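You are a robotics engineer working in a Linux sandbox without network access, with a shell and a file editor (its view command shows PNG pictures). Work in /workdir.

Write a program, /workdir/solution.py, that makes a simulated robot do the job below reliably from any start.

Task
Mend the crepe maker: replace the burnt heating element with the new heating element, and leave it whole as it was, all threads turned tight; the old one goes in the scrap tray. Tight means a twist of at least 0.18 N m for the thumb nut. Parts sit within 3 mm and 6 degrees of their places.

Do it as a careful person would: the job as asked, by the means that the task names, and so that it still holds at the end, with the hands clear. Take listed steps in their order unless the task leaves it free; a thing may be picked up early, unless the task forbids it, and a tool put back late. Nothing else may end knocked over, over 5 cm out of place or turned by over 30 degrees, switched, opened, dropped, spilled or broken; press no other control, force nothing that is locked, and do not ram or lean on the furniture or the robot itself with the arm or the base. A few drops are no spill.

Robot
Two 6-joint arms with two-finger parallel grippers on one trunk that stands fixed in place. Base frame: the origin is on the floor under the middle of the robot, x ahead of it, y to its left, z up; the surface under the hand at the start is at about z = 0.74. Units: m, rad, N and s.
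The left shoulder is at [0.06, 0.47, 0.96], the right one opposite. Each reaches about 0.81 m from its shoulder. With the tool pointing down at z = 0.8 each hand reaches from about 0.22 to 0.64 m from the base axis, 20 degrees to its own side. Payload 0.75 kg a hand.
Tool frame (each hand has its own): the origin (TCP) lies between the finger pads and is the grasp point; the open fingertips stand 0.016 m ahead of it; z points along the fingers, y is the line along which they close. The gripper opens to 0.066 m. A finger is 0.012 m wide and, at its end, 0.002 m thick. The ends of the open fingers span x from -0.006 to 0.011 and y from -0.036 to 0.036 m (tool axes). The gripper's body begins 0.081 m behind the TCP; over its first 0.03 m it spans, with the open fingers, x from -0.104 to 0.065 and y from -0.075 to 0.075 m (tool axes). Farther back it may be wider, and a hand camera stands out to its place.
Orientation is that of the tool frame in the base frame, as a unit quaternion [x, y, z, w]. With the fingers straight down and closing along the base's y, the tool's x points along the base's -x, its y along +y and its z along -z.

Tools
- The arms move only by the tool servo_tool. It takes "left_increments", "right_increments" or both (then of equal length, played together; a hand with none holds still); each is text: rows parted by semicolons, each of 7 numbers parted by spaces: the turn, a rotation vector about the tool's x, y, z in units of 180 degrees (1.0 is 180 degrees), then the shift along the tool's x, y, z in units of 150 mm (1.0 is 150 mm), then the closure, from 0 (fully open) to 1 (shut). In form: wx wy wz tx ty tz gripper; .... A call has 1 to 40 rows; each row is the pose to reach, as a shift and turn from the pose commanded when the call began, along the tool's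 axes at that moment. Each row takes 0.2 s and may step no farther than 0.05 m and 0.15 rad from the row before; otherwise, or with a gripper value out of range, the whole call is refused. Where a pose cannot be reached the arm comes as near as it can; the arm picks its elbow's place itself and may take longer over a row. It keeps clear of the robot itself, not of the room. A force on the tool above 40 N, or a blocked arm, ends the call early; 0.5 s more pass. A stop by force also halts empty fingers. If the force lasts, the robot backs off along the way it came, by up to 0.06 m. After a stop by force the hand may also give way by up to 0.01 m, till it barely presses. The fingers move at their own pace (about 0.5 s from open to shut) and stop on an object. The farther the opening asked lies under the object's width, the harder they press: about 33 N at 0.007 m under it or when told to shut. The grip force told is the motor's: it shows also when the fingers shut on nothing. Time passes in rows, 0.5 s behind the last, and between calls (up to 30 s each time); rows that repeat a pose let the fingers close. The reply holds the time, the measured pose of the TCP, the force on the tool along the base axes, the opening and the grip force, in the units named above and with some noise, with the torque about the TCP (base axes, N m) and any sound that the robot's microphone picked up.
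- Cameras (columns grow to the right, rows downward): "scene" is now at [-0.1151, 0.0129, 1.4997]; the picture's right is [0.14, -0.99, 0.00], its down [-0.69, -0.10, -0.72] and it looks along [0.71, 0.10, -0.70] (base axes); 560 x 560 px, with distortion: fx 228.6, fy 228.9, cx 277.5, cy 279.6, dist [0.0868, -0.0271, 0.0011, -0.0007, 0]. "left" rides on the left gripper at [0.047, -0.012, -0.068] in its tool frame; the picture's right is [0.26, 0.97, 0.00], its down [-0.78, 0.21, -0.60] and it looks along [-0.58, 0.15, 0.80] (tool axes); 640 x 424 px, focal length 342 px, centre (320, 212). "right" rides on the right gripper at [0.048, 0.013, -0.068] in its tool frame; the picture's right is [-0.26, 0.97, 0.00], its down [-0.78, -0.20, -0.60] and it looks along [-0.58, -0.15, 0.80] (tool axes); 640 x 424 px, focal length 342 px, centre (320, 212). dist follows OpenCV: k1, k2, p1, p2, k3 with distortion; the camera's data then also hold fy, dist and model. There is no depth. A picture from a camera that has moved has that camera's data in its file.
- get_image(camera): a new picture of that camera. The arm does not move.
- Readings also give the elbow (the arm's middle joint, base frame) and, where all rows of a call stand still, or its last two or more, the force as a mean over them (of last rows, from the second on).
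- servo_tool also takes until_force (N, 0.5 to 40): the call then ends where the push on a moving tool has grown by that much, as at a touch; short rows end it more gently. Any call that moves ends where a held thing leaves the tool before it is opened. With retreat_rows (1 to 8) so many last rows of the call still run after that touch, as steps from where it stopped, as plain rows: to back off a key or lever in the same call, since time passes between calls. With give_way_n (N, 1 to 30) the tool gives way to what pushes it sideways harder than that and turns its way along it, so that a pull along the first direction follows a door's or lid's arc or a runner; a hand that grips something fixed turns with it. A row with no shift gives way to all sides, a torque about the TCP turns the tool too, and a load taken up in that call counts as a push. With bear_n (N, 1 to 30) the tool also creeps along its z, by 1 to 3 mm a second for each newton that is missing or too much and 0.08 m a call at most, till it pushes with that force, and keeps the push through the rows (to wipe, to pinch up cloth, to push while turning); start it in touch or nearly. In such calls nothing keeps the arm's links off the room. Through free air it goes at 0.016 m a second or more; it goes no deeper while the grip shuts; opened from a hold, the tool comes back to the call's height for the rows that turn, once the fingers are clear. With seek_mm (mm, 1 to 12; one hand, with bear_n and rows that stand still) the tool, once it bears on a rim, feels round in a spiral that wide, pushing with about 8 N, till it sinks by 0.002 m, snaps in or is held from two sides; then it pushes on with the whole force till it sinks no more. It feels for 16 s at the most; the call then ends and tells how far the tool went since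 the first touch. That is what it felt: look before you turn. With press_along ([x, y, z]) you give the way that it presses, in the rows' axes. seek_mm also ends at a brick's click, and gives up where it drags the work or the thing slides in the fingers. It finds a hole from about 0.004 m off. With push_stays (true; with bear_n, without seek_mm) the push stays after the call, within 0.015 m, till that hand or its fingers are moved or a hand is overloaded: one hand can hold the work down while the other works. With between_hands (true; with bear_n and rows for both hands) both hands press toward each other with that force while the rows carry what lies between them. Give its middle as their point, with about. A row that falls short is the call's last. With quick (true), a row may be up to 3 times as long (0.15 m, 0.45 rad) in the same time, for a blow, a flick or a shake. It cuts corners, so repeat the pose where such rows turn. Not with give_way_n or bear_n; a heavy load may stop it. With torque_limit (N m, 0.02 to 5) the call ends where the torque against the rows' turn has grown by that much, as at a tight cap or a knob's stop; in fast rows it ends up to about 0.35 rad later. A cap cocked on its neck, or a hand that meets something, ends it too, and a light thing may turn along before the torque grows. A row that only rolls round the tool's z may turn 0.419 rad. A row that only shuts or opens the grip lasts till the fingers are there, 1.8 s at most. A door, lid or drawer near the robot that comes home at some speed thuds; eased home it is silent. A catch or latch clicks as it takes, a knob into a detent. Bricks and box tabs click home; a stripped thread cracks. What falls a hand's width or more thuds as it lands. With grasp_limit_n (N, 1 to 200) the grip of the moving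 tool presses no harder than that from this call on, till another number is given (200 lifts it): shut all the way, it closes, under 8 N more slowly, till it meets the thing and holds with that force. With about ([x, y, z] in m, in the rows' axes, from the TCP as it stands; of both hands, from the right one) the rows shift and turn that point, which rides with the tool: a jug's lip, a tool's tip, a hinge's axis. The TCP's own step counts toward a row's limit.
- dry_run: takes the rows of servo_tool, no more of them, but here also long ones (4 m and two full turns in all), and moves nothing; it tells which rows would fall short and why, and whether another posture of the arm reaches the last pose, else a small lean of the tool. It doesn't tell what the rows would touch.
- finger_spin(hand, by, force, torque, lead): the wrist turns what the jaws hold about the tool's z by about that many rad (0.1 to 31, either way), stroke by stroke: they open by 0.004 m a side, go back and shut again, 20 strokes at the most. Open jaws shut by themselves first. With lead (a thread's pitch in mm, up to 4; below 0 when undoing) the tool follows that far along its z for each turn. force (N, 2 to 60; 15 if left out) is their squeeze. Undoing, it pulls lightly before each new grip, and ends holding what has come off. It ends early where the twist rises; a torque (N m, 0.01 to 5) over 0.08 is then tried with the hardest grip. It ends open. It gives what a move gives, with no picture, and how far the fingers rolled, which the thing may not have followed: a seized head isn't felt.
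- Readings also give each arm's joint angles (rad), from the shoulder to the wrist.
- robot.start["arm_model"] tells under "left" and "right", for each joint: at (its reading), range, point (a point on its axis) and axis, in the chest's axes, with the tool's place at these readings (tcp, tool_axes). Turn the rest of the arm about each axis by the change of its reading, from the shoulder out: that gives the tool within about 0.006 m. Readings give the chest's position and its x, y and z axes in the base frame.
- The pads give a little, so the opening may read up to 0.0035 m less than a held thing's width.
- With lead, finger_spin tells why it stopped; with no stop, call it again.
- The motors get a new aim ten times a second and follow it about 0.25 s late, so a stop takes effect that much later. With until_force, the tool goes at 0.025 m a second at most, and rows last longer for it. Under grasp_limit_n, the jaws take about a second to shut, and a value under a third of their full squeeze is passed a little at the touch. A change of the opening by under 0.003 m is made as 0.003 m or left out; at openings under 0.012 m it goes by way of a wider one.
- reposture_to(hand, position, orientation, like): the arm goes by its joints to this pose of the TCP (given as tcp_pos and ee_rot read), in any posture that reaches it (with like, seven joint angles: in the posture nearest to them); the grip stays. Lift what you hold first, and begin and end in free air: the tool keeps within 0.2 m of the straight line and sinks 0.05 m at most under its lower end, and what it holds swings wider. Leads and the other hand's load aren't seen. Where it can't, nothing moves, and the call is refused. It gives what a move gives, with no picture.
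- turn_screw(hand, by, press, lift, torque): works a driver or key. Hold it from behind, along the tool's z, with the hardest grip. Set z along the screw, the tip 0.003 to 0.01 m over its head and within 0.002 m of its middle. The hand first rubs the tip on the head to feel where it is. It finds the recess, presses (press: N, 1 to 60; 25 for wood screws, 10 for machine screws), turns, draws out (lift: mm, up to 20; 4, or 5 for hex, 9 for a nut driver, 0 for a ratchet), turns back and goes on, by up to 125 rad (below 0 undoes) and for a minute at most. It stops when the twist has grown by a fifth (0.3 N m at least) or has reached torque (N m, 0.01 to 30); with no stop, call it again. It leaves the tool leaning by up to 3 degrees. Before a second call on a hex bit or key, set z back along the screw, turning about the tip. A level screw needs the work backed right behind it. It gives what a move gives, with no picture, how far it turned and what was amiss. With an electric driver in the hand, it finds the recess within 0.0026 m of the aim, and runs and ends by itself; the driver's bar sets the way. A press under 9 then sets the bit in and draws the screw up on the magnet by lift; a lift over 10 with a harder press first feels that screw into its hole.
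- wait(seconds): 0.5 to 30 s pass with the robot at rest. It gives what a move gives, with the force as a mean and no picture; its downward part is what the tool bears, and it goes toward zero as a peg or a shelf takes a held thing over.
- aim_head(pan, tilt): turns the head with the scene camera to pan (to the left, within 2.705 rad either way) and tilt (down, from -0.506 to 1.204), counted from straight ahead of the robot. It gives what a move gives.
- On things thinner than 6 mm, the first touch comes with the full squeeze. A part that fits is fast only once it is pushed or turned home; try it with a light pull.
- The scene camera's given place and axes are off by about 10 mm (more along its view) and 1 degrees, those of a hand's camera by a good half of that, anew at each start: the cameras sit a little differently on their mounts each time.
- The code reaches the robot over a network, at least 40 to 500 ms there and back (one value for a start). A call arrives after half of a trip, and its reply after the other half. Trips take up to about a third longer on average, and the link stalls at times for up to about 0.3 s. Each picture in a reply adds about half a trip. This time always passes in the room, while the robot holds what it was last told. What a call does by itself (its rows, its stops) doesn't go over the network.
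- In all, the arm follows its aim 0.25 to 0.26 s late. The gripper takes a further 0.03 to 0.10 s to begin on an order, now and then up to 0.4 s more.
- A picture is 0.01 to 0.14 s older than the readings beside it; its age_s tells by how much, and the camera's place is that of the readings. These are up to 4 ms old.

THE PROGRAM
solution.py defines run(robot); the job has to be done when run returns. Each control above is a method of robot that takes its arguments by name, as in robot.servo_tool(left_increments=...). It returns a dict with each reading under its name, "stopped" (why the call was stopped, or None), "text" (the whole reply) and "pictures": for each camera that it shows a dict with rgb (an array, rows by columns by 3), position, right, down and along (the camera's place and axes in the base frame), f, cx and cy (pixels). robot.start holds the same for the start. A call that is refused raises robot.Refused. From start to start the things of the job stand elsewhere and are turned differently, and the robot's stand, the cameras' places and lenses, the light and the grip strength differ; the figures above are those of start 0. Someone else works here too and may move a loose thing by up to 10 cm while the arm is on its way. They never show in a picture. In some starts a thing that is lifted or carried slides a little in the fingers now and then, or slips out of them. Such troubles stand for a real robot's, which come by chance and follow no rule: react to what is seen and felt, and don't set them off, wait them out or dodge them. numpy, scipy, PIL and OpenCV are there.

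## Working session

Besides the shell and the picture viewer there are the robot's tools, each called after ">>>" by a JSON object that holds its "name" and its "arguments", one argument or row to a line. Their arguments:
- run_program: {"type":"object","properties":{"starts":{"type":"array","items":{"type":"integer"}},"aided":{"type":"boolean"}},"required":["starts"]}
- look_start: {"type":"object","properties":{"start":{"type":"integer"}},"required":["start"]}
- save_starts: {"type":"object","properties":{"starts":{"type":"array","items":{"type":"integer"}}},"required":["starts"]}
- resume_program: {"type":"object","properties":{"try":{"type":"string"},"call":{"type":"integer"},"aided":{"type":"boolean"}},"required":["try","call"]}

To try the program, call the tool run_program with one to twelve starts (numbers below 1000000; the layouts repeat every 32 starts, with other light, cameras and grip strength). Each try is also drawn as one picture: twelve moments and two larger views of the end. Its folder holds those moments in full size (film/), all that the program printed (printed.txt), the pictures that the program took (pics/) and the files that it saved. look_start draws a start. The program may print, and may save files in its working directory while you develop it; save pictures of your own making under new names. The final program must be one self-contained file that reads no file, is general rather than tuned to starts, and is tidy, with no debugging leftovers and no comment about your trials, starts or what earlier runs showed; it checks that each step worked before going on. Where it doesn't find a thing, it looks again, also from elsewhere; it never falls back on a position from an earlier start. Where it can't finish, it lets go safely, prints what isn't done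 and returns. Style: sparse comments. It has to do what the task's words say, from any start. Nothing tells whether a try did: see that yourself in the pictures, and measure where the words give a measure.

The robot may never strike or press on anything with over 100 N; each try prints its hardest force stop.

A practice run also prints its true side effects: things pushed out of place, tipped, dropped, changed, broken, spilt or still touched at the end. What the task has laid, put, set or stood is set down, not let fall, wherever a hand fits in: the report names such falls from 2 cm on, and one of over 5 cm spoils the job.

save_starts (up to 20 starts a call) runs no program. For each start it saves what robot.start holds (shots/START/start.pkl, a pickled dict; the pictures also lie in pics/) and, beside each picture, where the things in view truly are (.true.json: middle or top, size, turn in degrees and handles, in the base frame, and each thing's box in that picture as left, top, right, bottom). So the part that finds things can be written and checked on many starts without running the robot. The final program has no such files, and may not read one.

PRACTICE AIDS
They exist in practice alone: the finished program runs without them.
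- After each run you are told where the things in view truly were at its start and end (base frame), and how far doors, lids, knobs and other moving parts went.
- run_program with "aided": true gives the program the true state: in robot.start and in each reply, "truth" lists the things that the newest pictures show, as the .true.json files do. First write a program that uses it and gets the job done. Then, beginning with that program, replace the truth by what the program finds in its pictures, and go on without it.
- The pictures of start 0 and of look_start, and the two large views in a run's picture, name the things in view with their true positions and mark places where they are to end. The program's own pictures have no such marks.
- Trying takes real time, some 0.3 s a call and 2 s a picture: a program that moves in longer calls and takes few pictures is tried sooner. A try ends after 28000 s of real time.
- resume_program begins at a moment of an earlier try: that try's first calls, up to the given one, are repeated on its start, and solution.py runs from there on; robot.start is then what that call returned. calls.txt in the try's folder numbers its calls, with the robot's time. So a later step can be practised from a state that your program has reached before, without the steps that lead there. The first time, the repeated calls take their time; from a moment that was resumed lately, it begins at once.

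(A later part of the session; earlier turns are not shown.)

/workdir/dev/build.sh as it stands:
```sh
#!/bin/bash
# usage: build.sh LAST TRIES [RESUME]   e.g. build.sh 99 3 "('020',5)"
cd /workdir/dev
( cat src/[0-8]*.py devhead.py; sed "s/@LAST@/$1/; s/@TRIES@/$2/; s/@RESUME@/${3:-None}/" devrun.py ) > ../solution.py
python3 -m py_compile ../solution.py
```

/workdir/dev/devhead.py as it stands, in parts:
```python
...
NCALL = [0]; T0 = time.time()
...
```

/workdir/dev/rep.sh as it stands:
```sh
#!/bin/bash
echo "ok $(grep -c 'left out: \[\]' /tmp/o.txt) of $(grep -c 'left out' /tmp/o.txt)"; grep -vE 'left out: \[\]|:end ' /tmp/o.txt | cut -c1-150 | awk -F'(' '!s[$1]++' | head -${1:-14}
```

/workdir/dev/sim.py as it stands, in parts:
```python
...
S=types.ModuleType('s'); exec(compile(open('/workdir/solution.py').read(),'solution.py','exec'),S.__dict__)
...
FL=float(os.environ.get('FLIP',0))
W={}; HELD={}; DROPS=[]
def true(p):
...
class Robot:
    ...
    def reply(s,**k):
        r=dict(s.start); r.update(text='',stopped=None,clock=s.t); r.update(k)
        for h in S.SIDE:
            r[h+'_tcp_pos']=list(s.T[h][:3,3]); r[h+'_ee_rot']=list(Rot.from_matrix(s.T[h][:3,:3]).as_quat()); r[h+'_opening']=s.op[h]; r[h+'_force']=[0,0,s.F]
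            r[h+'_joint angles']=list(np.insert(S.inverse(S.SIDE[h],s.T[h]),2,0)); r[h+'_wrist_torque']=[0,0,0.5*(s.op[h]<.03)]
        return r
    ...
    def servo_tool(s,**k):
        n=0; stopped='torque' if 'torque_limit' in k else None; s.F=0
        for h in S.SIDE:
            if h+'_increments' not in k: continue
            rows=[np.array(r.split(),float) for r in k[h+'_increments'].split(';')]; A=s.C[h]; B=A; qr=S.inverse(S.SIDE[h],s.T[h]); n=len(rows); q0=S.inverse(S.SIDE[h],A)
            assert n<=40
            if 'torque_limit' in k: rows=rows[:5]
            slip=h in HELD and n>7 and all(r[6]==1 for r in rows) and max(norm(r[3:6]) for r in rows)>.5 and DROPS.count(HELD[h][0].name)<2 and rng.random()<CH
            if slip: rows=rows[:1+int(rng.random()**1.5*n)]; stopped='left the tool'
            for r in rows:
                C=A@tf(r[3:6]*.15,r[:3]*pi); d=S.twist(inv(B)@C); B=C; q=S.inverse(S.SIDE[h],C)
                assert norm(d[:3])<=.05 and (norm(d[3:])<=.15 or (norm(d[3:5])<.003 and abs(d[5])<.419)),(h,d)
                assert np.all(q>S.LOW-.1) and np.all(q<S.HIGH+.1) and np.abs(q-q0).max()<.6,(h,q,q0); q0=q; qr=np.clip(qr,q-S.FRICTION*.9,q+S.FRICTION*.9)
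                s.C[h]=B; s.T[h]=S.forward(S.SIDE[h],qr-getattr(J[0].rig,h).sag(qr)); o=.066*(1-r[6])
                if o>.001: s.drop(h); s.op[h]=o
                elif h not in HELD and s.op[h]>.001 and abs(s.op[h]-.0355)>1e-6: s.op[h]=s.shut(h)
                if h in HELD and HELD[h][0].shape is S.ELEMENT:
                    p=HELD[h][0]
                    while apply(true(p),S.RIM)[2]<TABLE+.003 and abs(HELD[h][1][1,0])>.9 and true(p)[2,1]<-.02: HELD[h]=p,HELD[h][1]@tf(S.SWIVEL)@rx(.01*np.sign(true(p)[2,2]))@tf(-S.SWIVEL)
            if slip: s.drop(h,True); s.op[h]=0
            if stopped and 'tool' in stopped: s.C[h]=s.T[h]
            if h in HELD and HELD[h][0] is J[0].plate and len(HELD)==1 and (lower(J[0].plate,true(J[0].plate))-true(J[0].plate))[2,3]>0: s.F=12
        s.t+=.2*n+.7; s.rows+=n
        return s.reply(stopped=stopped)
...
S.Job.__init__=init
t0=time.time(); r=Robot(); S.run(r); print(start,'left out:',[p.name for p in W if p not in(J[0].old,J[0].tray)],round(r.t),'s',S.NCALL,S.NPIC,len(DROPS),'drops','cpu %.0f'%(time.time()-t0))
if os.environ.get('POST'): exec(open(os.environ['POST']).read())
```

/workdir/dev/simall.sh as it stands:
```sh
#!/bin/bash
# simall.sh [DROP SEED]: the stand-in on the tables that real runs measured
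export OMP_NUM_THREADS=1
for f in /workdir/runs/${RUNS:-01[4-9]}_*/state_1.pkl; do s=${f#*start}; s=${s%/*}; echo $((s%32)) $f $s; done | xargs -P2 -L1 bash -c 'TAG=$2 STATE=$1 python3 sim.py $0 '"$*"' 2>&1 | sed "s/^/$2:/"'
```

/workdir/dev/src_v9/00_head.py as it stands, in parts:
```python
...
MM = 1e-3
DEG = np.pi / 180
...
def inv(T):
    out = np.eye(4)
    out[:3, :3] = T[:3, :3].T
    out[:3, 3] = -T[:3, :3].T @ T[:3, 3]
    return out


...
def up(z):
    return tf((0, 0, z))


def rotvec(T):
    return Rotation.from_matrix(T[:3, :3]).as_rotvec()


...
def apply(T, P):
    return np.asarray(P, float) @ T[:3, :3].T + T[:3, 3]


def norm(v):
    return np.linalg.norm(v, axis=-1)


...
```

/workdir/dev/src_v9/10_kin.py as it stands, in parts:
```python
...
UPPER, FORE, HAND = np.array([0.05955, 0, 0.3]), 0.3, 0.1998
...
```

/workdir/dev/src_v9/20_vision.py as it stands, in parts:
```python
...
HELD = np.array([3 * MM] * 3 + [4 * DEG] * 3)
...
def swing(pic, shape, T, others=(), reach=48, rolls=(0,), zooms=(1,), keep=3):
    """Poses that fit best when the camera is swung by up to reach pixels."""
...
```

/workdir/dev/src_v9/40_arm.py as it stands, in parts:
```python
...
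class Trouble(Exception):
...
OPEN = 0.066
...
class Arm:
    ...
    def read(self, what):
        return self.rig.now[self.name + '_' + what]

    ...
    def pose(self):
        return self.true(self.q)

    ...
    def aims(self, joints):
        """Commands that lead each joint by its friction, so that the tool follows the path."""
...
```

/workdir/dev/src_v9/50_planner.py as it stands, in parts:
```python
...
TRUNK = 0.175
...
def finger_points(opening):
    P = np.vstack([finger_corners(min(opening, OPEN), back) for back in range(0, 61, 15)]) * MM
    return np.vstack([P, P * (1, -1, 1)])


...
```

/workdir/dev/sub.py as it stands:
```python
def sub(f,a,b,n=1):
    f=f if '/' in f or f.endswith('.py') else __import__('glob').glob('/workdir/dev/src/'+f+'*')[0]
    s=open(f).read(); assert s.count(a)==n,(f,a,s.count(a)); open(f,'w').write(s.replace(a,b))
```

```bash
cd /workdir/dev; cat src/55_looking.py; cat src/65_nuts.py; cat src/45_table.py
```

```text
# ---------------------------------------------------------------- looking

HEAD_POSES = [(0.0, 0.8), (0.3, 0.9), (-0.3, 0.9)]


def nut_way_up(pic, T):
    """The pose of a nut that was fitted at T in the camera; turned over if it lies flat and shows its other face."""
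    cosine = (pic.pose @ T)[2, 2]
    if abs(cosine) < 0.95:
        return T
    upright = refine(pic, WHEEL, T if cosine > 0 else T @ FLIP[NUT], LYING, reaches=(5, 3, 2)).T
    hole = refine(pic, HOLE, upright, FIXED, reaches=(2,)).share
    boss = refine(pic, BOSS, upright @ FLIP[NUT], FIXED, reaches=(2,)).share
    log('way up: hole %.2f boss %.2f' % (hole, boss))
    if cosine > 0:
        return upright @ FLIP[NUT] if boss > max(hole - 0.2, 0.4) else T
    return upright if hole > max(boss + 0.3, 0.75) else T


class Looking(Planner):
    maker_missed = False

    def rest(self, *arms):
        """Takes hands out of the way and out of the scene camera's view."""
        poses = {arm: down((0.2, 0.7 * arm.side, 0.99), 0.5 * arm.side) for arm in arms}
        routes = {arm: arm.route(T, CLEAR) for arm, T in poses.items() if norm((T - arm.pose)[:3, 3]) > 0.05}
        if routes:
            self.rig.move(routes, free=True)

    def alone(self, arm):
        self.rest(*(other for other in self.arms if other is not arm))

    def face(self, arm, target, distance, turn=0.0, low=False):
        """Points the camera of an empty hand at a target, if the arm can: from above, or from low down and aslant."""
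        pitches = (0.2, 0, 0.4) * low + (-0.15, 0, 0.2, 0.4, 0.6, 0.8)
        views = [arm.view(target, distance, bearing(arm, target) + t, p) for t in (turn, turn / 2, 0) for p in pitches]
        for T in [T for T in views if low and self.can(arm, T, 1.5, self.things())] + [raised(T) for T in views]:
            if self.can(arm, T, 0.7):
                self.alone(arm)
                arm.grip = 0.0
                arm.swing(T, CLEAR)
                return True
        return False

    def see_load(self, arm, pic):
        for spread, reach in ((HELD, 18), (4 * HELD, 60)):
            fit = find(pic, arm.load.shape, arm.load_pose, spread, reach=reach)
            log('load %.2f %d' % (fit.share, fit.count), reach, mmdeg(inv(arm.carried) @ fit.T), 'tilt %.1f' % (tilt_of(pic.pose @ fit.T) / DEG))
            if fit.share > (0.56 if arm.load is self.plate else 0.65):
                arm.carried = fit.T
                return True
        return False

    def see(self, arm, need=False, moved=False):
        """Looks with a hand's camera, and notes where its load is and, if it shows, the maker."""
        pic, M = arm.look(), self.rig.anchor
        load_seen = not arm.load or self.see_load(arm, pic)
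        hiding = [(arm.load.shape, arm.load_pose)] if arm.load else []
        tries = [(ROUGH, 84)] if moved or arm.views < 2 else [(TRACKED, 12), (ROUGH, 60)][:1 + need]
        for spread, reach in tries:
            fit = find(pic, self.maker(), M, spread, hiding, reach)
            pic.maker_seen = fit.share > (0.52 if fit.count > 330 else 0.66) and fit.count > (120 if reach > 20 else 70)
            if pic.maker_seen:
                if moved:
                    self.rig.set_anchor(M)
                arm.learn(pic, fit, 0.3 * MM if reach != 60 else 10 * MM)
                break
        log('maker %.2f %d' % (fit.share, fit.count), reach, mmdeg(inv(M) @ self.rig.anchor), mmdeg(inv(self.rig.anchor) @ pic.pose @ fit.T))
        if need and not (pic.maker_seen and load_seen):
            self.maker_missed = load_seen
            raise Trouble('the %s is not where it was expected' % ('maker' if load_seen else arm.load.name))
        return pic

    def match(self, pic, part, guess, spread, reach=18, hiding=()):
        """Fits a part near a guess: level if that will do, else at any tilt."""
        fit = Fit(guess, None)
        if tilt_of(guess) < 0.3:
            fit = find(pic, part.shape, levelled(guess, part.middle), spread, hiding, reach)
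            if part is self.bar and not part.fitted and 0.4 < fit.share < 0.93:
                slid = [levelled(pic.pose @ fit.T, part.middle) @ tf(x * X) for x in (-0.05, -0.025, 0.025, 0.05)]
                fit = max([fit] + [find(pic, BAR, P, spread, hiding, reach) for P in slid], key=lambda f: f.merit)
        if fit.share < 0.85 and not part.fitted and part is not self.tray:
            tilted = find(pic, part.shape, guess, LOOSE, hiding, reach)
            fit = tilted if tilted.count > 1.12 * fit.count else fit
        return fit

    def is_twin(self, part, P):
        """Whether a part of the same shape is known to be at P."""
        poses = [self.seat(p) if p.fitted else p.pose for p in self.parts if p is not part and p.shape is part.shape]
        return any(Q is not None and norm(apply(P - Q, part.middle)) < 0.016 for Q in poses)

    def spot(self, arm, pic, part, spread=LYING, reach=18, guess=None):
        """Finds a part near where it is thought to be."""
        guess = part.pose if guess is None else guess
        fit = self.match(pic, part, guess, spread, reach)
        P = pic.pose @ fit.T
        log('spot', part.name, '%.2f %d' % (fit.share, fit.count), mmdeg(inv(guess) @ P))
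        if fit.share < (0.68 if tilt_of(guess) < 0.3 else 0.6) or fit.count < 30 or self.is_twin(part, P):
            return False
        if part.shape is ELEMENT and not part.fitted and fit.share < 0.85 and P[2, 2] > 0:
            if self.on_its_back(pic, part, P).merit > 1.2 * fit.merit:
                return False
        if part.shape is NUT and not part.fitted and nut_way_up(pic, fit.T) is not fit.T:
            return False
        points = part.shape.cloud()
        nearest = points[norm(apply(P, points) - arm.pose[:3, 3]).argmin()]
        part.pose, part.astray = levelled(P, nearest) if part.fitted or tilt_of(P) < 3 * DEG else P, False
        return True

    def lose(self, part, where):
        part.fitted, part.astray = False, True
        raise Trouble('the %s is not %s' % (part.name, where))

    # the scene camera

    def scene(self, attempt=0):
        self.rest(*self.arms)
        if attempt:
            pan, tilt = HEAD_POSES[attempt - 1]
            self.rig.call('aim_head', pan=pan, tilt=tilt)
        return self.rig.picture('scene')

    def find_maker(self):
        """Finds the maker with the scene camera, and then from near by. It has its socket toward the robot."""
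        poses = [tf((0.55, 0, TABLE)) @ A for A in attitudes(range(-175, 0, 7), [0])]
        for attempt in range(len(HEAD_POSES) + 1):
            pic, shape = self.scene(attempt), self.maker()
            guesses = scan(pic, shape, poses, (0.25, 0.6), 5)
            fit = max((find(pic, shape, T, FAR) for T in guesses), key=lambda f: f.share * f.count)
            log('scene maker %.2f %d' % (fit.share, fit.count), mmdeg(pic.pose @ fit.T))
            if fit.share < 0.55:
                continue
            self.rig.set_anchor(pic.pose @ fit.T)
            self.table = self.read_table(pic)
            seen = [self.face(self.left, apply(self.rig.anchor, (x, 0, 0.1)), distance, turn)
                    and self.see(self.left, moved=x == 0).maker_seen
                    for x, distance, turn in ((0, 0.33, 0), (0.02, 0.26, -0.9), (-0.1, 0.2, 1.0))]
            if sum(seen) >= 2:
                self.table, self.maker_missed = self.read_table(pic), False
                return
        raise Trouble('the maker cannot be found')

    def read_table(self, pic):
        """Sets the scene camera's aim right by the maker, and maps the table."""
        M, shape, middle = self.rig.anchor, self.maker(), (0, 0, 0.07)
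        fit = find(pic, shape, M, FAR)
        log('table: maker %.2f %d' % (fit.share, fit.count), mmdeg(inv(M) @ pic.pose @ fit.T))
        if fit.share > 0.55:
            pic.pose = pic.pose @ tf(w=np.cross(unit(apply(fit.T, middle)), unit(apply(inv(pic.pose) @ M, middle))))
        return Table(pic, [shape.cloud(M)] + [PLATE.cloud(p.pose) for p in self.lying() if p is self.plate], M)

    def suggested(self, part):
        """Where the last scene picture shows something like the part."""
        twins = [p.pose for p in self.lying(part) if p.shape is part.shape]
        poses = self.table.rings() if part.shape is ELEMENT else [self.table.tray] if part is self.tray else []
        return [P for P in poses if P is not None and all(norm((P - Q)[:2, 3]) > 0.05 for Q in twins)]

    def survey(self, *parts):
        for attempt in range(len(HEAD_POSES) + 1):
            if attempt or not parts:
                self.table = self.read_table(self.scene(max(0, attempt - 1)))
            if all(self.suggested(part) for part in parts):
                for part in parts:
                    part.pose, part.astray = self.suggested(part)[0], True
                log('table', self.table.low, self.table.high, [mmdeg(part.pose) for part in parts])
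                return
        raise Trouble('the %s cannot be found' % ' or the '.join(part.name for part in parts))

    # finding a part that has gone astray

    def on_its_back(self, pic, part, P, things=()):
        """Fits an element upside down where an upright one was fitted at P."""
        rest = part.grounded(RESTS[ELEMENT][1])
        x, y, _ = pic.on_level(pic.pixel(apply(P, part.middle)), TABLE + apply(rest, part.middle)[2])
        resting = flat(x, y, TABLE, np.arctan2(-P[0, 1], P[1, 1])) @ rest
        starts = P @ FLIP[ELEMENT], resting, spin(pic, ELEMENT, CORES[ELEMENT], resting)
        return max((find(pic, ELEMENT, S, LOOSE, things, 40) for S in starts), key=lambda f: f.merit)

    def recognise(self, pic, part, near, size, least=0.35):
        """The pose of a part that rests, in any attitude and on anything, within size of a point; or None.
        least is the share of it that has to be in view."""
        shape, core, things = part.shape, CORES.get(part.shape, part.shape), self.things(part)
        for other, P in things:
            pic.blank(other, P)
        heights = [0] if part is self.tray else np.arange(0, 0.125, 0.03 if core is shape else 0.015)
        poses = [tf((*near[:2], TABLE + h)) @ part.grounded(A, core) for h in heights for A in ATTITUDES[shape]]
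        poses = [P for P in poses if apply(P, part.middle)[2] < TABLE + 0.16]
        guesses = scan(pic, core, poses, size, 5 if shape is NUT else 9, 12, 0.0 if core is shape else 0.35)
        guesses = guesses if core is shape else [spin(pic, shape, core, P) for P in guesses]
        fits = [self.match(pic, part, P, LYING * (1, 1, 4, 2, 2, 2), 18, things) for P in guesses]
        if shape is ELEMENT and fits:
            flipped = self.on_its_back(pic, part, pic.pose @ max(fits, key=lambda f: f.merit).T, things)
            fits += [flipped] * (flipped.share > 0.75)
        for fit in sorted(fits, key=lambda f: -f.merit):
            P = pic.pose @ (nut_way_up(pic, fit.T) if shape is NUT else fit.T)
            gaps = [other.distance(shape.cloud(inv(T) @ P)).min() for other, T in things]
            gap = min(shape.cloud(P)[:, 2].min() - TABLE, *gaps)
            shown = in_view(pic, shape, P, things)
            log('seek', part.name, '%.2f %d shown %.2f gap %.1f' % (fit.share, fit.count, shown, gap * 1e3), np.round(apply(P, part.middle) * 1e3), 'tilt %.0f' % (tilt_of(P) / DEG))
            if (fit.share > (0.62 if part in (self.plate, self.tray) else 0.68) and fit.count > 25 and shown > least
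                    and -0.02 < gap < 0.014 and not self.is_twin(part, P)):
                return P
        return None

    def guesses(self, part):
        """Where it was, where the scene camera suggests, and round about."""
        middle = np.r_[part.centre[:2], TABLE]
        yield middle
        if part.shape is ELEMENT or part is self.tray:
            self.survey()
            yield from (P[:3, 3] for P in self.suggested(part))
        for radius, count in ((0.09, 4), (0.2, 7), (0.34, 10)):
            for angle in (np.arange(count) + 0.5) * 2 * np.pi / count:
                yield middle + radius * rz(angle)[:3, 0]

    def search(self, part):
        """Looks for a part with the hand cameras, and makes sure of it from another side."""
        far, near = {NUT: (0.28, 0.16), BAR: (0.28, 0.25), ELEMENT: (0.32, 0.3)}.get(part.shape, (0.34, 0.31))
        mark = part.heart if part.shape is ELEMENT else part.middle
        for point in self.guesses(part):
            arms = sorted(self.arms, key=lambda arm: norm(point - shoulder(arm.side)))
            aim = np.minimum(point, (self.table.low[0] + 0.36, 1, 1))
            arm = self.table.over(point, 0.03) and next((arm for arm in arms if self.face(arm, aim, far)), None)
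            P = self.recognise(self.see(arm), part, point, 0.13) if arm else None
            for turn in () if P is None else (0.9, -0.9, 0.2):
                centre = apply(P, part.middle)
                if part is self.tray:
                    Q = P
                elif self.face(arm, centre, near, turn, low=part.shape is NUT):
                    Q = self.recognise(self.see(arm), part, centre, 0.035, 0.35 if part is self.plate else 0.6)
                else:
                    break
                if Q is not None and norm(apply(Q - P, mark)) < 0.03:
                    flipped = part is self.bar and Q[2, 2] > 0.7 and Q[:3, 0] @ part.pose[:3, 0] < 0
                    Q = levelled(Q, part.middle) if tilt_of(Q) < 3 * DEG else Q
                    part.pose, part.astray = part.on_top(Q) @ rz(np.pi * flipped), False
                    log('found', part.name, mmdeg(part.pose))
                    return
                P = P if Q is None else Q
        raise Trouble('the %s cannot be found' % part.name)


# ---------------------------------------------------------------- the thumb nuts

ROLL_END = 2.85
PERCH, STUD_TIP = 6 * MM, 14 * MM
ASTRIDE = 0.04


def rolled(A, angle, shift=0.0):
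    n = int(abs(angle) / 0.415) + 1
    return [up(shift * k / n) @ A @ rz(angle * k / n) for k in range(1, n + 1)]


class Nuts(Fitting):
    def over(self, nut, roll, lift=0.0):
        """The left hand upright round a nut, its last joint at roll."""
        T = tips(apply(nut.pose, nut.spot) + lift * Z)
        return T @ tf(PAD) @ rz(self.left.solve(T)[5] - roll) @ tf(-PAD)

    def straddle(self, nut, roll):
        arm = self.left
        self.alone(arm)
        nut.pose = self.seat(nut)
        arm.grip = closure(ASTRIDE)
        arm.swing(self.over(nut, roll, 0.026), CLEAR)
        pic = self.see(arm)
        if not self.spot(arm, pic, nut, TRACKED * (2, 2, 2, 1, 1, 1), 40, self.seat(nut)):
            self.lose(nut, 'on its stud')
        arm.line(self.over(nut, roll), step=0.012)

    def centre(self, nut, roll):
        """Brings the open fingers round a nut, and tells how far it stands over its seat."""
        arm = self.left
        if abs(arm.q[5] - roll) > 0.5 or arm.opening < ASTRIDE - 0.005:
            arm.fingers(ASTRIDE)
            self.straddle(nut, roll)
        if not self.spot(arm, arm.look(), nut, TRACKED * (1.5, 1.5, 1.5, 1, 1, 1)):
            self.lose(nut, 'on its stud')
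        for _ in range(3):
            if np.all(np.abs(apply(inv(arm.pose) @ nut.pose, nut.spot) - PAD) < [0.002, 0.003, 0.002]):
                break
            arm.line(self.over(nut, roll))
        log('risen %.1f' % ((nut.pose - self.seat(nut))[2, 3] * 1e3))
        return (nut.pose - self.seat(nut))[2, 3]

    def on_axis(self, nut):
        """The command that puts the hand's axis on the nut's."""
        return tf((nut.pose - self.left.pose)[:3, 3] * (1, 1, 0)) @ self.left.read_pose()

    def stroke(self, nut, angle, back=True):
        """Shuts the fingers and turns; then opens them and turns back."""
        A = self.on_axis(nut)
        steps = [0.0, A] + rolled(A, angle, 0.001 if angle < 0 else -0.002)
        nut.pose = up(-angle / (2 * np.pi) * 0.9 * MM) @ nut.pose
        return self.rig.play({self.left: steps + ([ASTRIDE] + rolled(steps[-1], -angle) if back else [])})

    def turn_back(self, angle):
        self.rig.play({self.left: [ASTRIDE] + rolled(self.left.aim, angle)})

    def unscrew(self, nut):
        arm = self.left
        self.straddle(nut, -ROLL_END)
        for count in range(16):
            risen = self.centre(nut, -ROLL_END)
            nearly = count >= 6 or (risen > 5.5 * MM and count > 0)
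            if not self.stroke(nut, -2 * ROLL_END, back=not nearly) or not nearly:
                continue
            if arm.holds(nut.width):
                arm.line(up(0.007) @ arm.pose, free=False)
                say('lift', count, arm.read('force'))
                if arm.read('force')[2] > -9:
                    self.attach(arm, nut, tf(apply(arm.pose, PAD) - nut.spot))
                    return self.lift(arm)
                self.rig.ease(arm)
            self.turn_back(2 * ROLL_END)
        raise Trouble('the %s does not come off' % nut.name)

    def perch(self, nut):
        """Sets a nut on its stud, the camera looking across the maker."""
        arm, inward = self.left, -np.sign(nut.seat[0, 3])
        self.offer(nut, self.seat(nut) @ rz(np.pi / 2 - 0.8 * inward if inward else 0.8), STUD_TIP)
        self.slip_on({arm: ORIGIN}, STUD_TIP)
        self.sink({arm: ORIGIN}, PERCH - MM)
        nut.pose, nut.fitted, nut.astray, arm.load = tf(arm.load_pose[:3, 3]), True, False, None
        self.rig.ease(arm)
        self.turn_back(arm.q[5] - ROLL_END)

    def wind(self, nut):
        """A slow stroke; where it meets resistance, twists on as hard as the grip allows and tells the torque."""
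        arm, A = self.left, self.on_axis(nut)
        self.rig.play({arm: [0.0, A]})
        turns = [up(-0.001) @ A @ rz(2 * ROLL_END * k / 30) for k in range(1, 31)]
        if self.rig.play({arm: turns}, torque_limit=0.12):
            self.turn_back(-2 * ROLL_END)
            return 0.0
        torque = 0.0
        while torque < 0.45 and arm.holds(nut.width) and len(turns) > 26 and arm.q[5] > -ROLL_END:
            self.rig.play({arm: [arm.aim @ rz(0.05)]})
            torque, turns = max(torque, arm.read('wrist_torque')[2]), turns[1:]
        self.turn_back(arm.q[5] - ROLL_END)
        return torque

    def tighten(self, nut):
        torque = 0.0
        for count in range(16):
            risen = self.centre(nut, ROLL_END)
            if risen < -4 * MM:
                nut.pose, nut.fitted = nut.pose @ FLIP[NUT], False
                raise Trouble('the %s is upside down' % nut.name)
            friction = min(abs(self.left.read('wrist_torque')[2]), 0.14) if count else 0.14
            if torque > friction + 0.22 and risen < 2.2 * MM:
                say('tight', nut.name, count, torque, friction, '%.1f' % (risen * 1e3))
                return self.left.line(up(0.035) @ self.left.pose)
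            if risen > 1.5 * MM and count < 7:
                self.stroke(nut, 2 * ROLL_END)
            else:
                torque = self.wind(nut)
        raise Trouble('the %s does not get tight' % nut.name)


# ---------------------------------------------------------------- the table, from the scene camera

CELL = 0.005
GRID = np.stack(np.meshgrid(np.arange(0.1, 1.1, CELL), np.arange(-1.1, 1.1, CELL), [TABLE], indexing='ij'), -1)[:, :, 0]


def cells(P):
    index = np.round((P[..., :2] - GRID[0, 0, :2]) / CELL).astype(int)
    return np.clip(index[..., 0], 0, GRID.shape[0] - 1), np.clip(index[..., 1], 0, GRID.shape[1] - 1)


def distances(mask):
    return np.minimum(cv2.distanceTransform((~mask).astype(np.uint8), cv2.DIST_L2, 5), 1000) * CELL


def opened(mask, width):
    kernel = cv2.getStructuringElement(cv2.MORPH_ELLIPSE, (int(width / CELL) | 1,) * 2)
    return cv2.morphologyEx(mask.astype(np.uint8), cv2.MORPH_OPEN, kernel) > 0


def stretch(flags, index):
    """The first and last index of the unbroken run of true flags round an index."""
    gaps = np.flatnonzero(~flags)
    return gaps[gaps < index].max(initial=-1) + 1, gaps[gaps > index].min(initial=len(flags)) - 1


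class Table:
    """A top view of the table: its edges, the red tray, grey rings, and how far each place is from other things."""

    def __init__(self, pic, known, M):
        uv = pic.pixel(GRID)
        r, g, b = cv2.split(np.log(cv2.GaussianBlur(pic.sample(uv, pic.rgb).astype(np.float32), (0, 0), 0.7) + 3))
        hidden = np.zeros(g.shape, np.uint8)
        for points in known:
            shadow = np.array(cells(pic.on_level(pic.pixel(points), TABLE))[::-1]).T
            cv2.fillConvexPoly(hidden, cv2.convexHull(shadow), 1)
        hidden = distances(hidden > 0) < 0.025
        beside = ~hidden & (np.abs(GRID[..., :2] - M[:2, 3]) < (0.08, 0.5)).all(-1)
        self.light, self.grey, red = (c - np.median(c[beside]) for c in (g, b - r, r - g))
        wood = (np.abs(self.grey) < 0.25) & (np.abs(red) < 0.15) & (self.light > -0.8) & pic.usable(uv)
        red = opened(red > 0.45, 0.03)
        hidden |= distances(red) < 0.035
        other = opened(~(wood | hidden), 0.06)
        i, j = cells(M[:3, 3])
        front = stretch(other[:, j - 80:j + 80].mean(1) < 0.4, i - 20)[0]
        right, left = stretch(other[front + 6:front + 46].mean(0) < 0.6, j)
        self.low, self.high = GRID[front + 1, right + 1, :2], GRID[-1, left - 1, :2]
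        top = distances(~self.over(GRID)) > 0.03
        self.room = distances(opened(other & top, 0.05))
        self.bare = top & ~hidden
        self.tray = self.find_tray(red & top)

    def over(self, P, overhang=0.0):
        return ((P[..., :2] > self.low - overhang) & (P[..., :2] < self.high + overhang)).all(-1)

    def find_tray(self, red):
        blobs = [b for b in cv2.findContours(red.astype(np.uint8), cv2.RETR_EXTERNAL, cv2.CHAIN_APPROX_NONE)[0]
                 if 0.025 < cv2.contourArea(b) * CELL ** 2 < 0.08]
        if not blobs:
            return None
        (j, i), _, angle = cv2.minAreaRect(max(blobs, key=cv2.contourArea))
        return flat(*GRID[round(i) - 2, round(j)], wrap(-4 * angle * DEG) / 4)

    def rings(self):
        """Likely poses of an element: a thin grey ring on bare wood, with a light block on it."""
        r = np.hypot(*np.mgrid[-20:21, -20:21]) * CELL / MM
        ring, around = np.abs(r - 72) < 5, (np.abs(r - 72) > 12) & (r < 96)
        grey = np.clip(self.grey, -0.1, 0.3)
        score = cv2.filter2D(grey, -1, ring / ring.sum() - 1.5 * around / around.sum()) * self.bare
        peaks = np.argwhere((score == cv2.dilate(score, np.ones((21, 21)))) & (score > 0.05))
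        block, poses = cv2.GaussianBlur(grey * (self.light > -0.15), (0, 0), 2.5), []
        for i, j in sorted(peaks, key=lambda k: -score[tuple(k)])[:3]:
            options = np.array([flat(*GRID[i, j], yaw) for yaw in np.arange(0, 360, 5) * DEG])
            poses.append(options[block[cells(options[:, :3] @ (0, -0.075, 0, 1) + 0.008 * X)].argmax()])
        return poses
```

```bash
cd /workdir/dev; cat > /tmp/e.py <<'E'
from sub import sub
sub('10','''def down(p, yaw=0.0, pitch=0.0):''','''def body_gap(P):
    """How far points are from the robot's own platform and from the bases of its arms."""
    x, y, z = P[:, 0], np.abs(P[:, 1]), P[:, 2]
    platform, base = np.c_[x - 0.185, y - 0.62, z - 0.833], np.c_[np.hypot(x - 0.06, y - 0.47) - 0.112, z - 0.91]
    return min(norm(np.maximum(beyond, 0)).min() for beyond in (platform, base))


def down(p, yaw=0.0, pitch=0.0):''')
sub('50','''MAKER_FOOT = ''','''HAND_HULL = np.array([(x, g * y, -80) for x, y in ((-92, 28), (-27, 65), (22, 65), (54, 28)) for g in (-1, 1)]) * MM
MAKER_FOOT = ''')
sub('50','''        if norm(apply(T, -(HAND + 0.04) * Z)[:2]) < TRUNK:
            return False
        fingers = finger_points(opening)
''','''        fingers = finger_points(opening)
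        if norm(apply(T, -(HAND + 0.04) * Z)[:2]) < TRUNK or arm.was_stopped_before(T):
            return False
        if body_gap(apply(T, np.vstack([fingers, HAND_HULL]))) < 0.006 + 0.008 * spare:
            return False
''')
sub('50','clear of the trunk, the table','clear of the robot, the table')
sub('40','''            cut = bool(reply['stopped']) or 'out of reach' in reply['text']
            for arm, path in aims.items():
                arm.aim = path[k:k + 40][-1][0]
''','''            short = 'out of reach' in reply['text']
            cut = short or bool(reply['stopped'])
            for arm, path in aims.items():
                arm.aim = path[k:k + 40][-1][0]
                if short and free and len(aims) == 1:
                    arm.limits.append(arm.pose)
''')
sub('40','''        self.views = 0
''','''        self.views, self.limits = 0, []
''')
sub('40','''    def holds(self, width):''','''    def was_stopped_before(self, T):
        """Whether the arm has once come to the end of its reach on its way down to about this pose."""
        return any(norm((L - T)[:2, 3]) < 0.03 and L[2, 3] > T[2, 3] - 0.01 and norm(rotvec(inv(L) @ T)) < 0.25
                   for L in self.limits)

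    def holds(self, width):''')
sub('40','''np.array([4 * MM] * 3 + [0.4 * DEG] * 3)
        stiff = np.diag(spread ** -2)
''','''np.array([6 * MM] * 3 + [0.4 * DEG] * 3)
        stiff = np.diag(spread ** -2)
''')
sub('40','''            starts = swing(pic, shape, prior, zooms=(0.88, 0.94, 1, 1.06, 1.12), keep=8) if opening == OPEN else [prior]
''','''            starts = [prior]
            if opening == OPEN:
                starts = [T for z in range(-21, 22, 3) for T in swing(pic, shape, up(z * MM) @ prior, reach=80, keep=1)]
''')
sub('70','''                arm.swing(down((x, y * arm.side, 0.97), 0.6 * arm.side))
''','''                arm.swing(down((x, y * arm.side, 0.97), 0.6 * arm.side))
            else:
                raise Trouble('the %s camera does not show its fingers' % arm.name)
''')
E
python3 - < /tmp/e.py; cat t36.py; grep -n "def swing" -A32 src/20_vision.py; grep -n "swing(pic" src/*; grep -n "out of reach" -B1 -A1 /workdir/runs/023_start237/calls.txt | cut -c1-400 | head -20
```

```text
from lib import *
from multiprocessing import Pool
def old(pic,side):
    prior, spread = inv(MOUNT[side]), np.array([4 * MM] * 3 + [0.4 * DEG] * 3); stiff = np.diag(spread ** -2); shape=fingers_shape(OPEN)
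    starts = swing(pic, shape, prior, zooms=(0.88, 0.94, 1, 1.06, 1.12), keep=8)
    return max((refine(pic, shape, T, stiff, prior=prior) for T in starts), key=lambda f: f.count)
def wide(pic,side,size=0.022,blur=5,keep=8):
    prior, spread = inv(MOUNT[side]), np.array([6 * MM] * 3 + [0.4 * DEG] * 3); stiff = np.diag(spread ** -2); shape=fingers_shape(OPEN)
    starts=[T for z in np.arange(-.021,.0211,.003) for T in swing(pic,shape,up(z)@prior,reach=80,keep=1)]
    return max((refine(pic, shape, T, stiff, prior=prior) for T in starts), key=lambda f: f.count)
def one(a):
    s,side=a; st=pickle.load(open(f'/workdir/shots/{s}/start.pkl','rb')); raw=st['pictures'][side]; pic=Picture(raw)
    T=tf(st[side+'_tcp_pos'],Rotation.from_quat(st[side+'_ee_rot']).as_rotvec())
    given=inv(MOUNT[side])@inv(T)@pic.pose
    t=time.time(); a=old(pic,side); t1=time.time(); b=wide(pic,side); t2=time.time()
    return s,side,raw['f'],mmdeg(given),a.share,mmdeg(MOUNT[side]@a.T),b.share,mmdeg(MOUNT[side]@b.T),t1-t,t2-t1
if __name__=='__main__':
    R=Pool(2).map(one,[(s,h) for s in sorted(map(int,os.listdir('/workdir/shots'))) for h in SIDE]); pickle.dump(R,open('/tmp/R.pkl','wb'))
    for r in R:
        if r[4]<.9 or r[6]<.9 or np.abs(r[7][:3]).max()>9: print(r[0],r[1],r[2],r[3],'old %.2f'%r[4],r[5],'wide %.2f'%r[6],r[7])
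    print(np.std([r[3] for r in R],0),np.std([r[7] for r in R if r[6]>.85],0),np.mean([r[7] for r in R if r[6]>.85],0),np.mean([r[8:] for r in R],0), np.std([r[2] for r in R]))
251:def swing(pic, shape, T, others=(), reach=48, rolls=(0,), zooms=(1,), keep=3):
252-    """Poses that fit best when the camera is swung by up to reach pixels."""
253-    blur = 5 if reach > 20 else 3
254-    steps = np.arange(-reach, reach + 1, blur - 1.0)
255-    shifts = np.stack(np.meshgrid(steps, steps), -1).reshape(-1, 2)
256-    rows, P, _, normal, weight = outline(pic, shape, T, others, spacing=6.0, margin=60)
257-    if len(rows) < 6:
258-        return [T]
259-    C = apply(T, P)
260-    middle = unit(unit(C).mean(0))
261-    turns = Rotation.from_rotvec(np.c_[-shifts[:, 1], shifts[:, 0], 0 * shifts[:, 0]] / pic.K[0, 0]).as_matrix()
262-    found = []
263-    for roll in rolls:
264-        for zoom in zooms:
265-            move = tf(middle * (zoom - 1) * norm(C).mean(), middle * roll)
266-            score = pic.support(pic.project(apply(move, C) @ turns.transpose(0, 2, 1)), normal, blur) @ weight
267-            grid = score.reshape(len(steps), -1).astype(np.float32)
268-            for k in np.flatnonzero(grid == cv2.dilate(grid, np.ones((3, 3)))):
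269-                found.append((score[k], k, move))
270-    found.sort(key=lambda f: -f[0])
271-    return [tf(w=Rotation.from_matrix(turns[k]).as_rotvec()) @ move @ T for _, k, move in found[:keep]]
272-
273-
274-def find(pic, shape, T, spread, others=(), reach=18):
275-    """Fits a shape that is expected near the pose T, given in the base frame like those of the things that hide it."""
276-    back = inv(pic.pose)
277-    T, others = back @ T, [(other, back @ P) for other, P in others]
278-    steps = np.arange(-(reach // 40), reach // 40 + 1)
279-    starts = [T] + swing(pic, shape, T, others, reach, 0.06 * steps, 1 + 0.045 * steps, keep=len(steps) + 1)
280-    return max((refine(pic, shape, S, spread, others, prior=T) for S in starts), key=lambda f: f.count)
281-
282-
283-def scan(pic, shape, poses, size, blur, keep=6, face_on=0.0):
src/20_vision.py:251:def swing(pic, shape, T, others=(), reach=48, rolls=(0,), zooms=(1,), keep=3):
src/20_vision.py:279:    starts = [T] + swing(pic, shape, T, others, reach, 0.06 * steps, 1 + 0.045 * steps, keep=len(steps) + 1)
src/40_arm.py:322:                starts = [T for z in range(-21, 22, 3) for T in swing(pic, shape, up(z * MM) @ prior, reach=80, keep=1)]
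```

```bash
cd /workdir/dev; grep -h "robot's body" /workdir/runs/018_start118/log.txt /workdir/runs/019_start163/log.txt | cut -c1-600 | head -5; cat devhead.py | head -60
```

```text
#81 198.5 servo_ left=31 L[268.3 -68.6 808.1] F[0.4, 0.7, 0.8] T[0.14, 0.07, 0.08] op 39.6/33  left hand out of reach, approached as far as the arm can: row 29 (row 29: the arm would meet the robot's body; short by 0.011 m and 0.0 rad) rt617
#108 247.4 servo_ left=4 L[274.8 -77.  777.2] F[1.8, -11.5, -5.0] T[-0.01, -0.05, -0.17] op 57.6/0  left hand out of reach, approached as far as the arm can: row 2 (row 2: the arm would meet the robot's body; short by 0.003 m and 0.0 rad) | stops so far: 1, the hardest at 42 N rt873
#110 249.6 servo_ left=11 L[274.6 -76.6 777.7] F[2.3, -10.7, -4.8] T[0.0, -0.07, -0.15] op 57.6/0  left hand out of reach, approached as far as the arm can: row 1 (row 1: the arm would meet the robot's body; short by 0.019 m and 0.0 rad) | stops so far: 1, the hardest at 42 N rt879


# ---------------------------------------------------------------- development only
import pickle, os, time
np.set_printoptions(precision=4, suppress=True, linewidth=200)
LOGF = open('log.txt', 'a'); LOG = []; NPIC = [0]
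def log(*a):
    print(*a, file=LOGF, flush=True)
def say(*a):
    log('**', *a)
    if str(a[0]).startswith(('!!', 'Trace')): print(*a)
def extra(r):
    return ' | '.join(l for l in r['text'].split('\n') if not l.startswith(('left_', 'right_', 'chest', 'head', 'clock')) and 'joints allow' not in l)
def mmdeg(T):
    return np.round(twist(T) * [1e3, 1e3, 1e3, 1 / DEG, 1 / DEG, 1 / DEG], 1)
NCALL = [0]; T0 = time.time()
START = int(os.getcwd().split('start')[-1]) if 'start' in os.getcwd() else -1
def _call(self, tool, **kw):
    r = getattr(self.robot, tool)(**kw); NCALL[0] += 1
    self.now = {**self.now, **r}
    hs = [h for h in SIDE if h + '_increments' in kw or kw.get('hand') == h] or (list(SIDE) if tool == 'wait' else [])
    opts = {k: (v if 'incr' not in k else v.count(';') + 1) for k, v in kw.items()}
    s = '#%d %.1f %s %s' % (NCALL[0], r.get('clock', 0), tool[:6], ' '.join('%s=%s' % (k.replace('_increments', ''), v) for k, v in opts.items()))
    for h in hs:
        a = getattr(self, h)
        s += ' %s%s F%s T%s op %.1f/%.0f' % (h[0].upper(), np.round(a.pose[:3, 3] * 1e3, 1), r[h + '_force'], r[h + '_wrist_torque'], r[h + '_opening'] * 1e3, r[h + '_grip_force'])
    log(s, r.get('stopped') or '', extra(r), 'rt%d' % (time.time() - T0))
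    return r
Rig.call = _call
def _picture(self, camera):
    r = self.robot.get_image(camera=camera); NCALL[0] += 1
    NPIC[0] += 1; self.now = {**self.now, **r}
    if NPIC[0] == 1: log(list(r))
    arm = getattr(self, camera, None)
    pickle.dump(dict(pic={**r['pictures'][camera], 'rgb': cv2.imencode('.jpg', r['pictures'][camera]['rgb'], [1, 95])[1]}, anchor=self.anchor, cam=camera, last={k: v for k, v in self.now.items() if k != 'pictures'}, truth=r.get('truth'), call=NCALL[0],
                     mount=arm and arm.mount, error=arm and arm.error), open('v%03d.pkl' % NPIC[0], 'wb'))
    self.truth = r.get('truth')
    log('#%d pic %d %s' % (NCALL[0], NPIC[0], camera))
    return Picture(r['pictures'][camera])
Rig.picture = _picture
def dump_state(job, name):
    rig = job.rig; plain = lambda o: {k: (v.name if k == 'load' and v else v) for k, v in vars(o).items() if k not in ('rig', 'shape', 'foot', 'grips', 'upright', 'middle', 'turns', 'seat', 'spot', 'width', 'weight')}
    st = dict(arms={h: plain(getattr(rig, h)) for h in SIDE}, parts={p.name: plain(p) for p in job.parts}, home=job.home, table=job.table and vars(job.table), call=NCALL[0], rig={k: getattr(rig, k) for k in ('state', 'doubt', 'anchor')})
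    pickle.dump(st, open('state_%s.pkl' % name, 'wb')); log('STATE', name, 'call', NCALL[0], 'rt', int(time.time() - T0))
def load_state(job, path):
    st = pickle.load(open(path, 'rb')); rig = job.rig
    for h in SIDE:
        arm = getattr(rig, h); vars(arm).update(st['arms'][h])
        arm.load = next((p for p in job.parts if p.name == arm.load), None)
    vars(rig).update(st['rig']); job.home = st['home']; job.table = Table.__new__(Table); vars(job.table).update(st['table'])
    for p in job.parts: vars(p).update(st['parts'][p.name])
    NCALL[0] = st['call']
def things(rig, *names):
    return [t['centre'] + [t['yaw'], t['tilt']] for t in getattr(rig, 'truth', None) or [] if any(n in t['name'] for n in names) and 'centre' in t]
def truth(rig, name, t=None):
    return [flat(*x['centre'][:2], x['foot_top_z'][0], x['yaw'] * DEG) for x in (t or rig.truth) if x['name'] == name]

_play = Rig.play
def play(self, aims, free=False, **o):
    q0 = {a: (a.q, a.joints_of(a.aim)) for a in aims}
```

```bash
cd /workdir/dev; cat > /tmp/e.py <<'E'
from sub import sub
sub('40','''            short = 'out of reach' in reply['text']
            cut = short or bool(reply['stopped'])
''','''            cut = bool(reply['stopped']) or 'out of reach' in reply['text']
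''')
sub('40','''                if short and free and len(aims) == 1:
''','''                if arm.name + ' hand out of reach' in reply['text'] and "robot's body" in reply['text']:
''')
sub('40','''has once come to the end of its reach on its way down''','''has once been kept off the robot's body on its way down''')
E
python3 - < /tmp/e.py
python3 - <<'E'
s=open('/workdir/dev/sim.py').read()
if 'GAP' not in s:
    s=s.replace("s.C[h]=B; s.T[h]=S.forward","g=S.body_gap(apply(C,np.vstack([S.finger_points(max(s.op[h],.01)),S.HAND_HULL]))); GAP[0]=min(GAP[0],(g,S.NCALL[0]))\n                s.C[h]=B; s.T[h]=S.forward")
    s=s.replace("W={}; HELD","GAP=[(1,0)]; W={}; HELD").replace("'cpu %.0f'%(time.time()-t0))","'cpu %.0f'%(time.time()-t0),'gap %.0f call %d'%(GAP[0][0]*1e3,GAP[0][1]))")
    open('/workdir/dev/sim.py','w').write(s)
E
./build.sh 99 6; nproc; ls /workdir/runs/*/state_1.pkl | sed 's/.*runs.//; s/.state.*//' | tr '\n' ' '; time RUNS='02[012]' ./simall.sh > /tmp/o.txt; ./rep.sh; grep 'left out' /tmp/o.txt
```

```text
2
015_start32 015_start34 015_start35 015_start39 015_start41 015_start44 015_start45 015_start48 015_start50 015_start53 015_start58 015_start62 016_start65 016_start68 016_start69 016_start70 017_start101 017_start74 017_start75 017_start78 017_start82 017_start83 017_start85 017_start86 017_start89 017_start91 017_start95 017_start97 018_start103 018_start108 018_start112 018_start114 018_start118 018_start121 018_start123 018_start124 018_start125 018_start127 018_start129 018_start130 019_start160 019_start163 019_start164 019_start166 019_start168 019_start169 019_start173 019_start175 019_start177 019_start180 019_start183 019_start184 020_start197 020_start199 020_start202 020_start203 020_start204 020_start206 020_start210 020_start211 020_start213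 020_start218 020_start222 020_start223 022_start166 022_start169 022_start173 022_start177 022_start199 022_start202 022_start213 022_start223 ok 20 of 20
177:17 !! slide the maker back: the maker is not back where it stood (call 504)
197:5 left out: [] 684 s [419] [155] 0 drops cpu 10 gap 25 call 34
199:7 left out: [] 812 s [497] [174] 0 drops cpu 21 gap 108 call 404
202:10 left out: [] 810 s [466] [168] 0 drops cpu 11 gap 15 call 52
204:12 left out: [] 798 s [495] [175] 0 drops cpu 11 gap 42 call 37
203:11 left out: [] 825 s [497] [173] 0 drops cpu 12 gap 53 call 54
206:14 left out: [] 811 s [487] [170] 0 drops cpu 11 gap 28 call 39
210:18 left out: [] 824 s [495] [175] 0 drops cpu 17 gap 37 call 291
211:19 left out: [] 801 s [487] [172] 0 drops cpu 10 gap 23 call 394
213:21 left out: [] 805 s [490] [170] 0 drops cpu 28 gap 71 call 387
218:26 left out: [] 790 s [474] [167] 0 drops cpu 28 gap 17 call 45
222:30 left out: [] 684 s [413] [153] 0 drops cpu 9 gap 42 call 389
223:31 left out: [] 807 s [481] [168] 0 drops cpu 14 gap 104 call 394
166:6 left out: [] 722 s [431] [160] 0 drops cpu 10 gap 101 call 44
169:9 left out: [] 791 s [467] [169] 0 drops cpu 11 gap 23 call 412
173:13 left out: [] 847 s [495] [171] 0 drops cpu 10 gap 29 call 58
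177:17 left out: [] 1336 s [861] [247] 0 drops cpu 16 gap 72 call 413
199:7 left out: [] 812 s [497] [174] 0 drops cpu 20 gap 108 call 404
202:10 left out: [] 809 s [464] [167] 0 drops cpu 10 gap 15 call 52
223:31 left out: [] 838 s [504] [175] 0 drops cpu 17 gap 105 call 417
213:21 left out: [] 805 s [490] [170] 0 drops cpu 27 gap 71 call 387
real	2m39.698s
user	4m50.675s
sys	0m2.889s
```

```bash
cd /workdir/dev; grep -E "slide|tow|STATE 1[67]|!!" /tmp/sim_start177/log.txt | cut -c1-200 | tail -70 | head -50; cp /tmp/o.txt /tmp/o1.txt; time RUNS='01[5-9]' ./simall.sh > /tmp/o.txt; ./rep.sh; grep 'left out' /tmp/o.txt | awk '{print $(NF-2), $1, $NF, $5}' | sort -n | head -12
```

```text
** tow left [3.8 6.7 3. ] [-14. -21.] [0, 0, 0] 0.0355
slide [428.2 120.9 740.   -0.   -0.  -99.3] [518.3 128.5 740.   -0.   -0.  -50.1]
** tow left [-4.4 -6.2  3. ] [13. 22.] [0, 0, 0] 0.0355
slide [409.7  76.2 740.   -0.   -0.  -95.6] [518.3 128.5 740.   -0.   -0.  -50.1]
** tow left [3.5 6.8 3. ] [-14. -21.] [0, 0, 0] 0.0355
slide [428.5 120.8 740.   -0.   -0.  -99.2] [518.3 128.5 740.   -0.   -0.  -50.1]
** tow left [-4.5 -6.2  3. ] [13. 22.] [0, 0, 0] 0.0355
slide [409.5  76.7 740.   -0.   -0.  -95.3] [518.3 128.5 740.   -0.   -0.  -50.1]
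** tow left [3.8 6.7 3. ] [-14. -21.] [0, 0, 0] 0.0355
** !! slide the maker back: the maker is not back where it stood (call 575)
slide [428.6 120.9 740.   -0.   -0.  -99.1] [518.3 128.5 740.   -0.   -0.  -50.1]
** tow left [-4.4 -6.2  3. ] [13. 22.] [0, 0, 0] 0.0355
slide [410.2  76.2 740.   -0.   -0.  -95.4] [518.3 128.5 740.   -0.   -0.  -50.1]
** tow left [3.5 6.8 3. ] [-14. -21.] [0, 0, 0] 0.0355
slide [429.  120.7 740.   -0.   -0.  -99. ] [518.3 128.5 740.   -0.   -0.  -50.1]
** tow left [-4.5 -6.2  3. ] [13. 22.] [0, 0, 0] 0.0355
slide [410.   76.7 740.   -0.   -0.  -95.1] [518.3 128.5 740.   -0.   -0.  -50.1]
** tow left [3.8 6.7 3. ] [-14. -21.] [0, 0, 0] 0.0355
slide [429.  120.8 740.   -0.   -0.  -98.9] [518.3 128.5 740.   -0.   -0.  -50.1]
** tow left [-4.4 -6.2  3. ] [13. 22.] [0, 0, 0] 0.0355
slide [410.7  76.2 740.   -0.   -0.  -95.1] [518.3 128.5 740.   -0.   -0.  -50.1]
** tow left [3.5 6.8 3. ] [-14. -21.] [0, 0, 0] 0.0355
slide [429.4 120.6 740.   -0.   -0.  -98.8] [518.3 128.5 740.   -0.   -0.  -50.1]
** tow left [-4.5 -6.2  3. ] [13. 22.] [0, 0, 0] 0.0355
** !! slide the maker back: the maker is not back where it stood (call 646)
slide [410.5  76.6 740.   -0.   -0.  -94.9] [518.3 128.5 740.   -0.   -0.  -50.1]
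** tow left [3.8 6.7 3. ] [-14. -21.] [0, 0, 0] 0.0355
slide [429.5 120.7 740.   -0.   -0.  -98.7] [518.3 128.5 740.   -0.   -0.  -50.1]
** tow left [-4.4 -6.2  3. ] [13. 22.] [0, 0, 0] 0.0355
slide [411.2  76.1 740.   -0.   -0.  -94.9] [518.3 128.5 740.   -0.   -0.  -50.1]
** tow left [3.5 6.8 3. ] [-14. -21.] [0, 0, 0] 0.0355
slide [429.8 120.5 740.   -0.   -0.  -98.6] [518.3 128.5 740.   -0.   -0.  -50.1]
** tow left [-4.5 -6.2  3. ] [13. 22.] [0, 0, 0] 0.0355
slide [411.1  76.6 740.   -0.   -0.  -94.7] [518.3 128.5 740.   -0.   -0.  -50.1]
** tow left [3.8 6.7 3. ] [-14. -21.] [0, 0, 0] 0.0355
slide [429.9 120.6 740.   -0.   -0.  -98.5] [518.3 128.5 740.   -0.   -0.  -50.1]
** tow left [-4.4 -6.2  3. ] [13. 22.] [0, 0, 0] 0.0355
slide [411.7  76.1 740.   -0.   -0.  -94.7] [518.3 128.5 740.   -0.   -0.  -50.1]
** tow left [3.5 6.8 3. ] [-14. -21.] [0, 0, 0] 0.0355
** !! slide the maker back: the maker is not back where it stood (call 717)
slide [430.3 120.5 740.   -0.   -0.  -98.4] [518.3 128.5 740.   -0.   -0.  -50.1]
** tow left [-4.5 -6.2  3. ] [13. 22.] [0, 0, 0] 0.0355
slide [411.6  76.6 740.   -0.   -0.  -94.4] [518.3 128.5 740.   -0.   -0.  -50.1]
** tow left [3.8 6.7 3. ] [-14. -21.] [0, 0, 0] 0.0355
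slide [430.4 120.6 740.   -0.   -0.  -98.3] [518.3 128.5 740.   -0.   -0.  -50.1]
** tow left [-4.4 -6.2  3. ] [13. 22.] [0, 0, 0] 0.0355
slide [412.2  76.  740.   -0.   -0.  -94.5] [518.3 128.5 740.   -0.   -0.  -50.1]
** tow left [3.5 6.8 3. ] [-14. -21.] [0, 0, 0] 0.0355
slide [430.7 120.4 740.   -0.   -0.  -98.2] [518.3 128.5 740.   -0.   -0.  -50.1]
** tow left [-4.5 -6.2  3. ] [13. 22.] [0, 0, 0] 0.0355
ok 52 of 52
41:9 !! put the plate back: the plate is not down in its seat (call 334)
50:18 !! put the plate back: the plate is not down in its seat (call 324)
53:21 !! slide the maker back: the maker is not back where it stood (call 490)
68:4 !! put the plate back: the plate is not down in its seat (call 320)
82:18 !! put the plate back: the plate is not down in its seat (call 320)
177:17 !! slide the maker back: the maker is not back where it stood (call 504)
11 163:3 43 744
12 32:0 39 801
12 35:3 43 745
14 124:28 46 808
15 74:10 52 807
17 123:27 37 805
17 168:8 33 804
17 45:13 402 847
18 91:27 37 803
20 86:22 278 716
23 169:9 410 790
27 101:5 26 680
real	5m40.930s
user	10m30.820s
sys	0m7.056s
```

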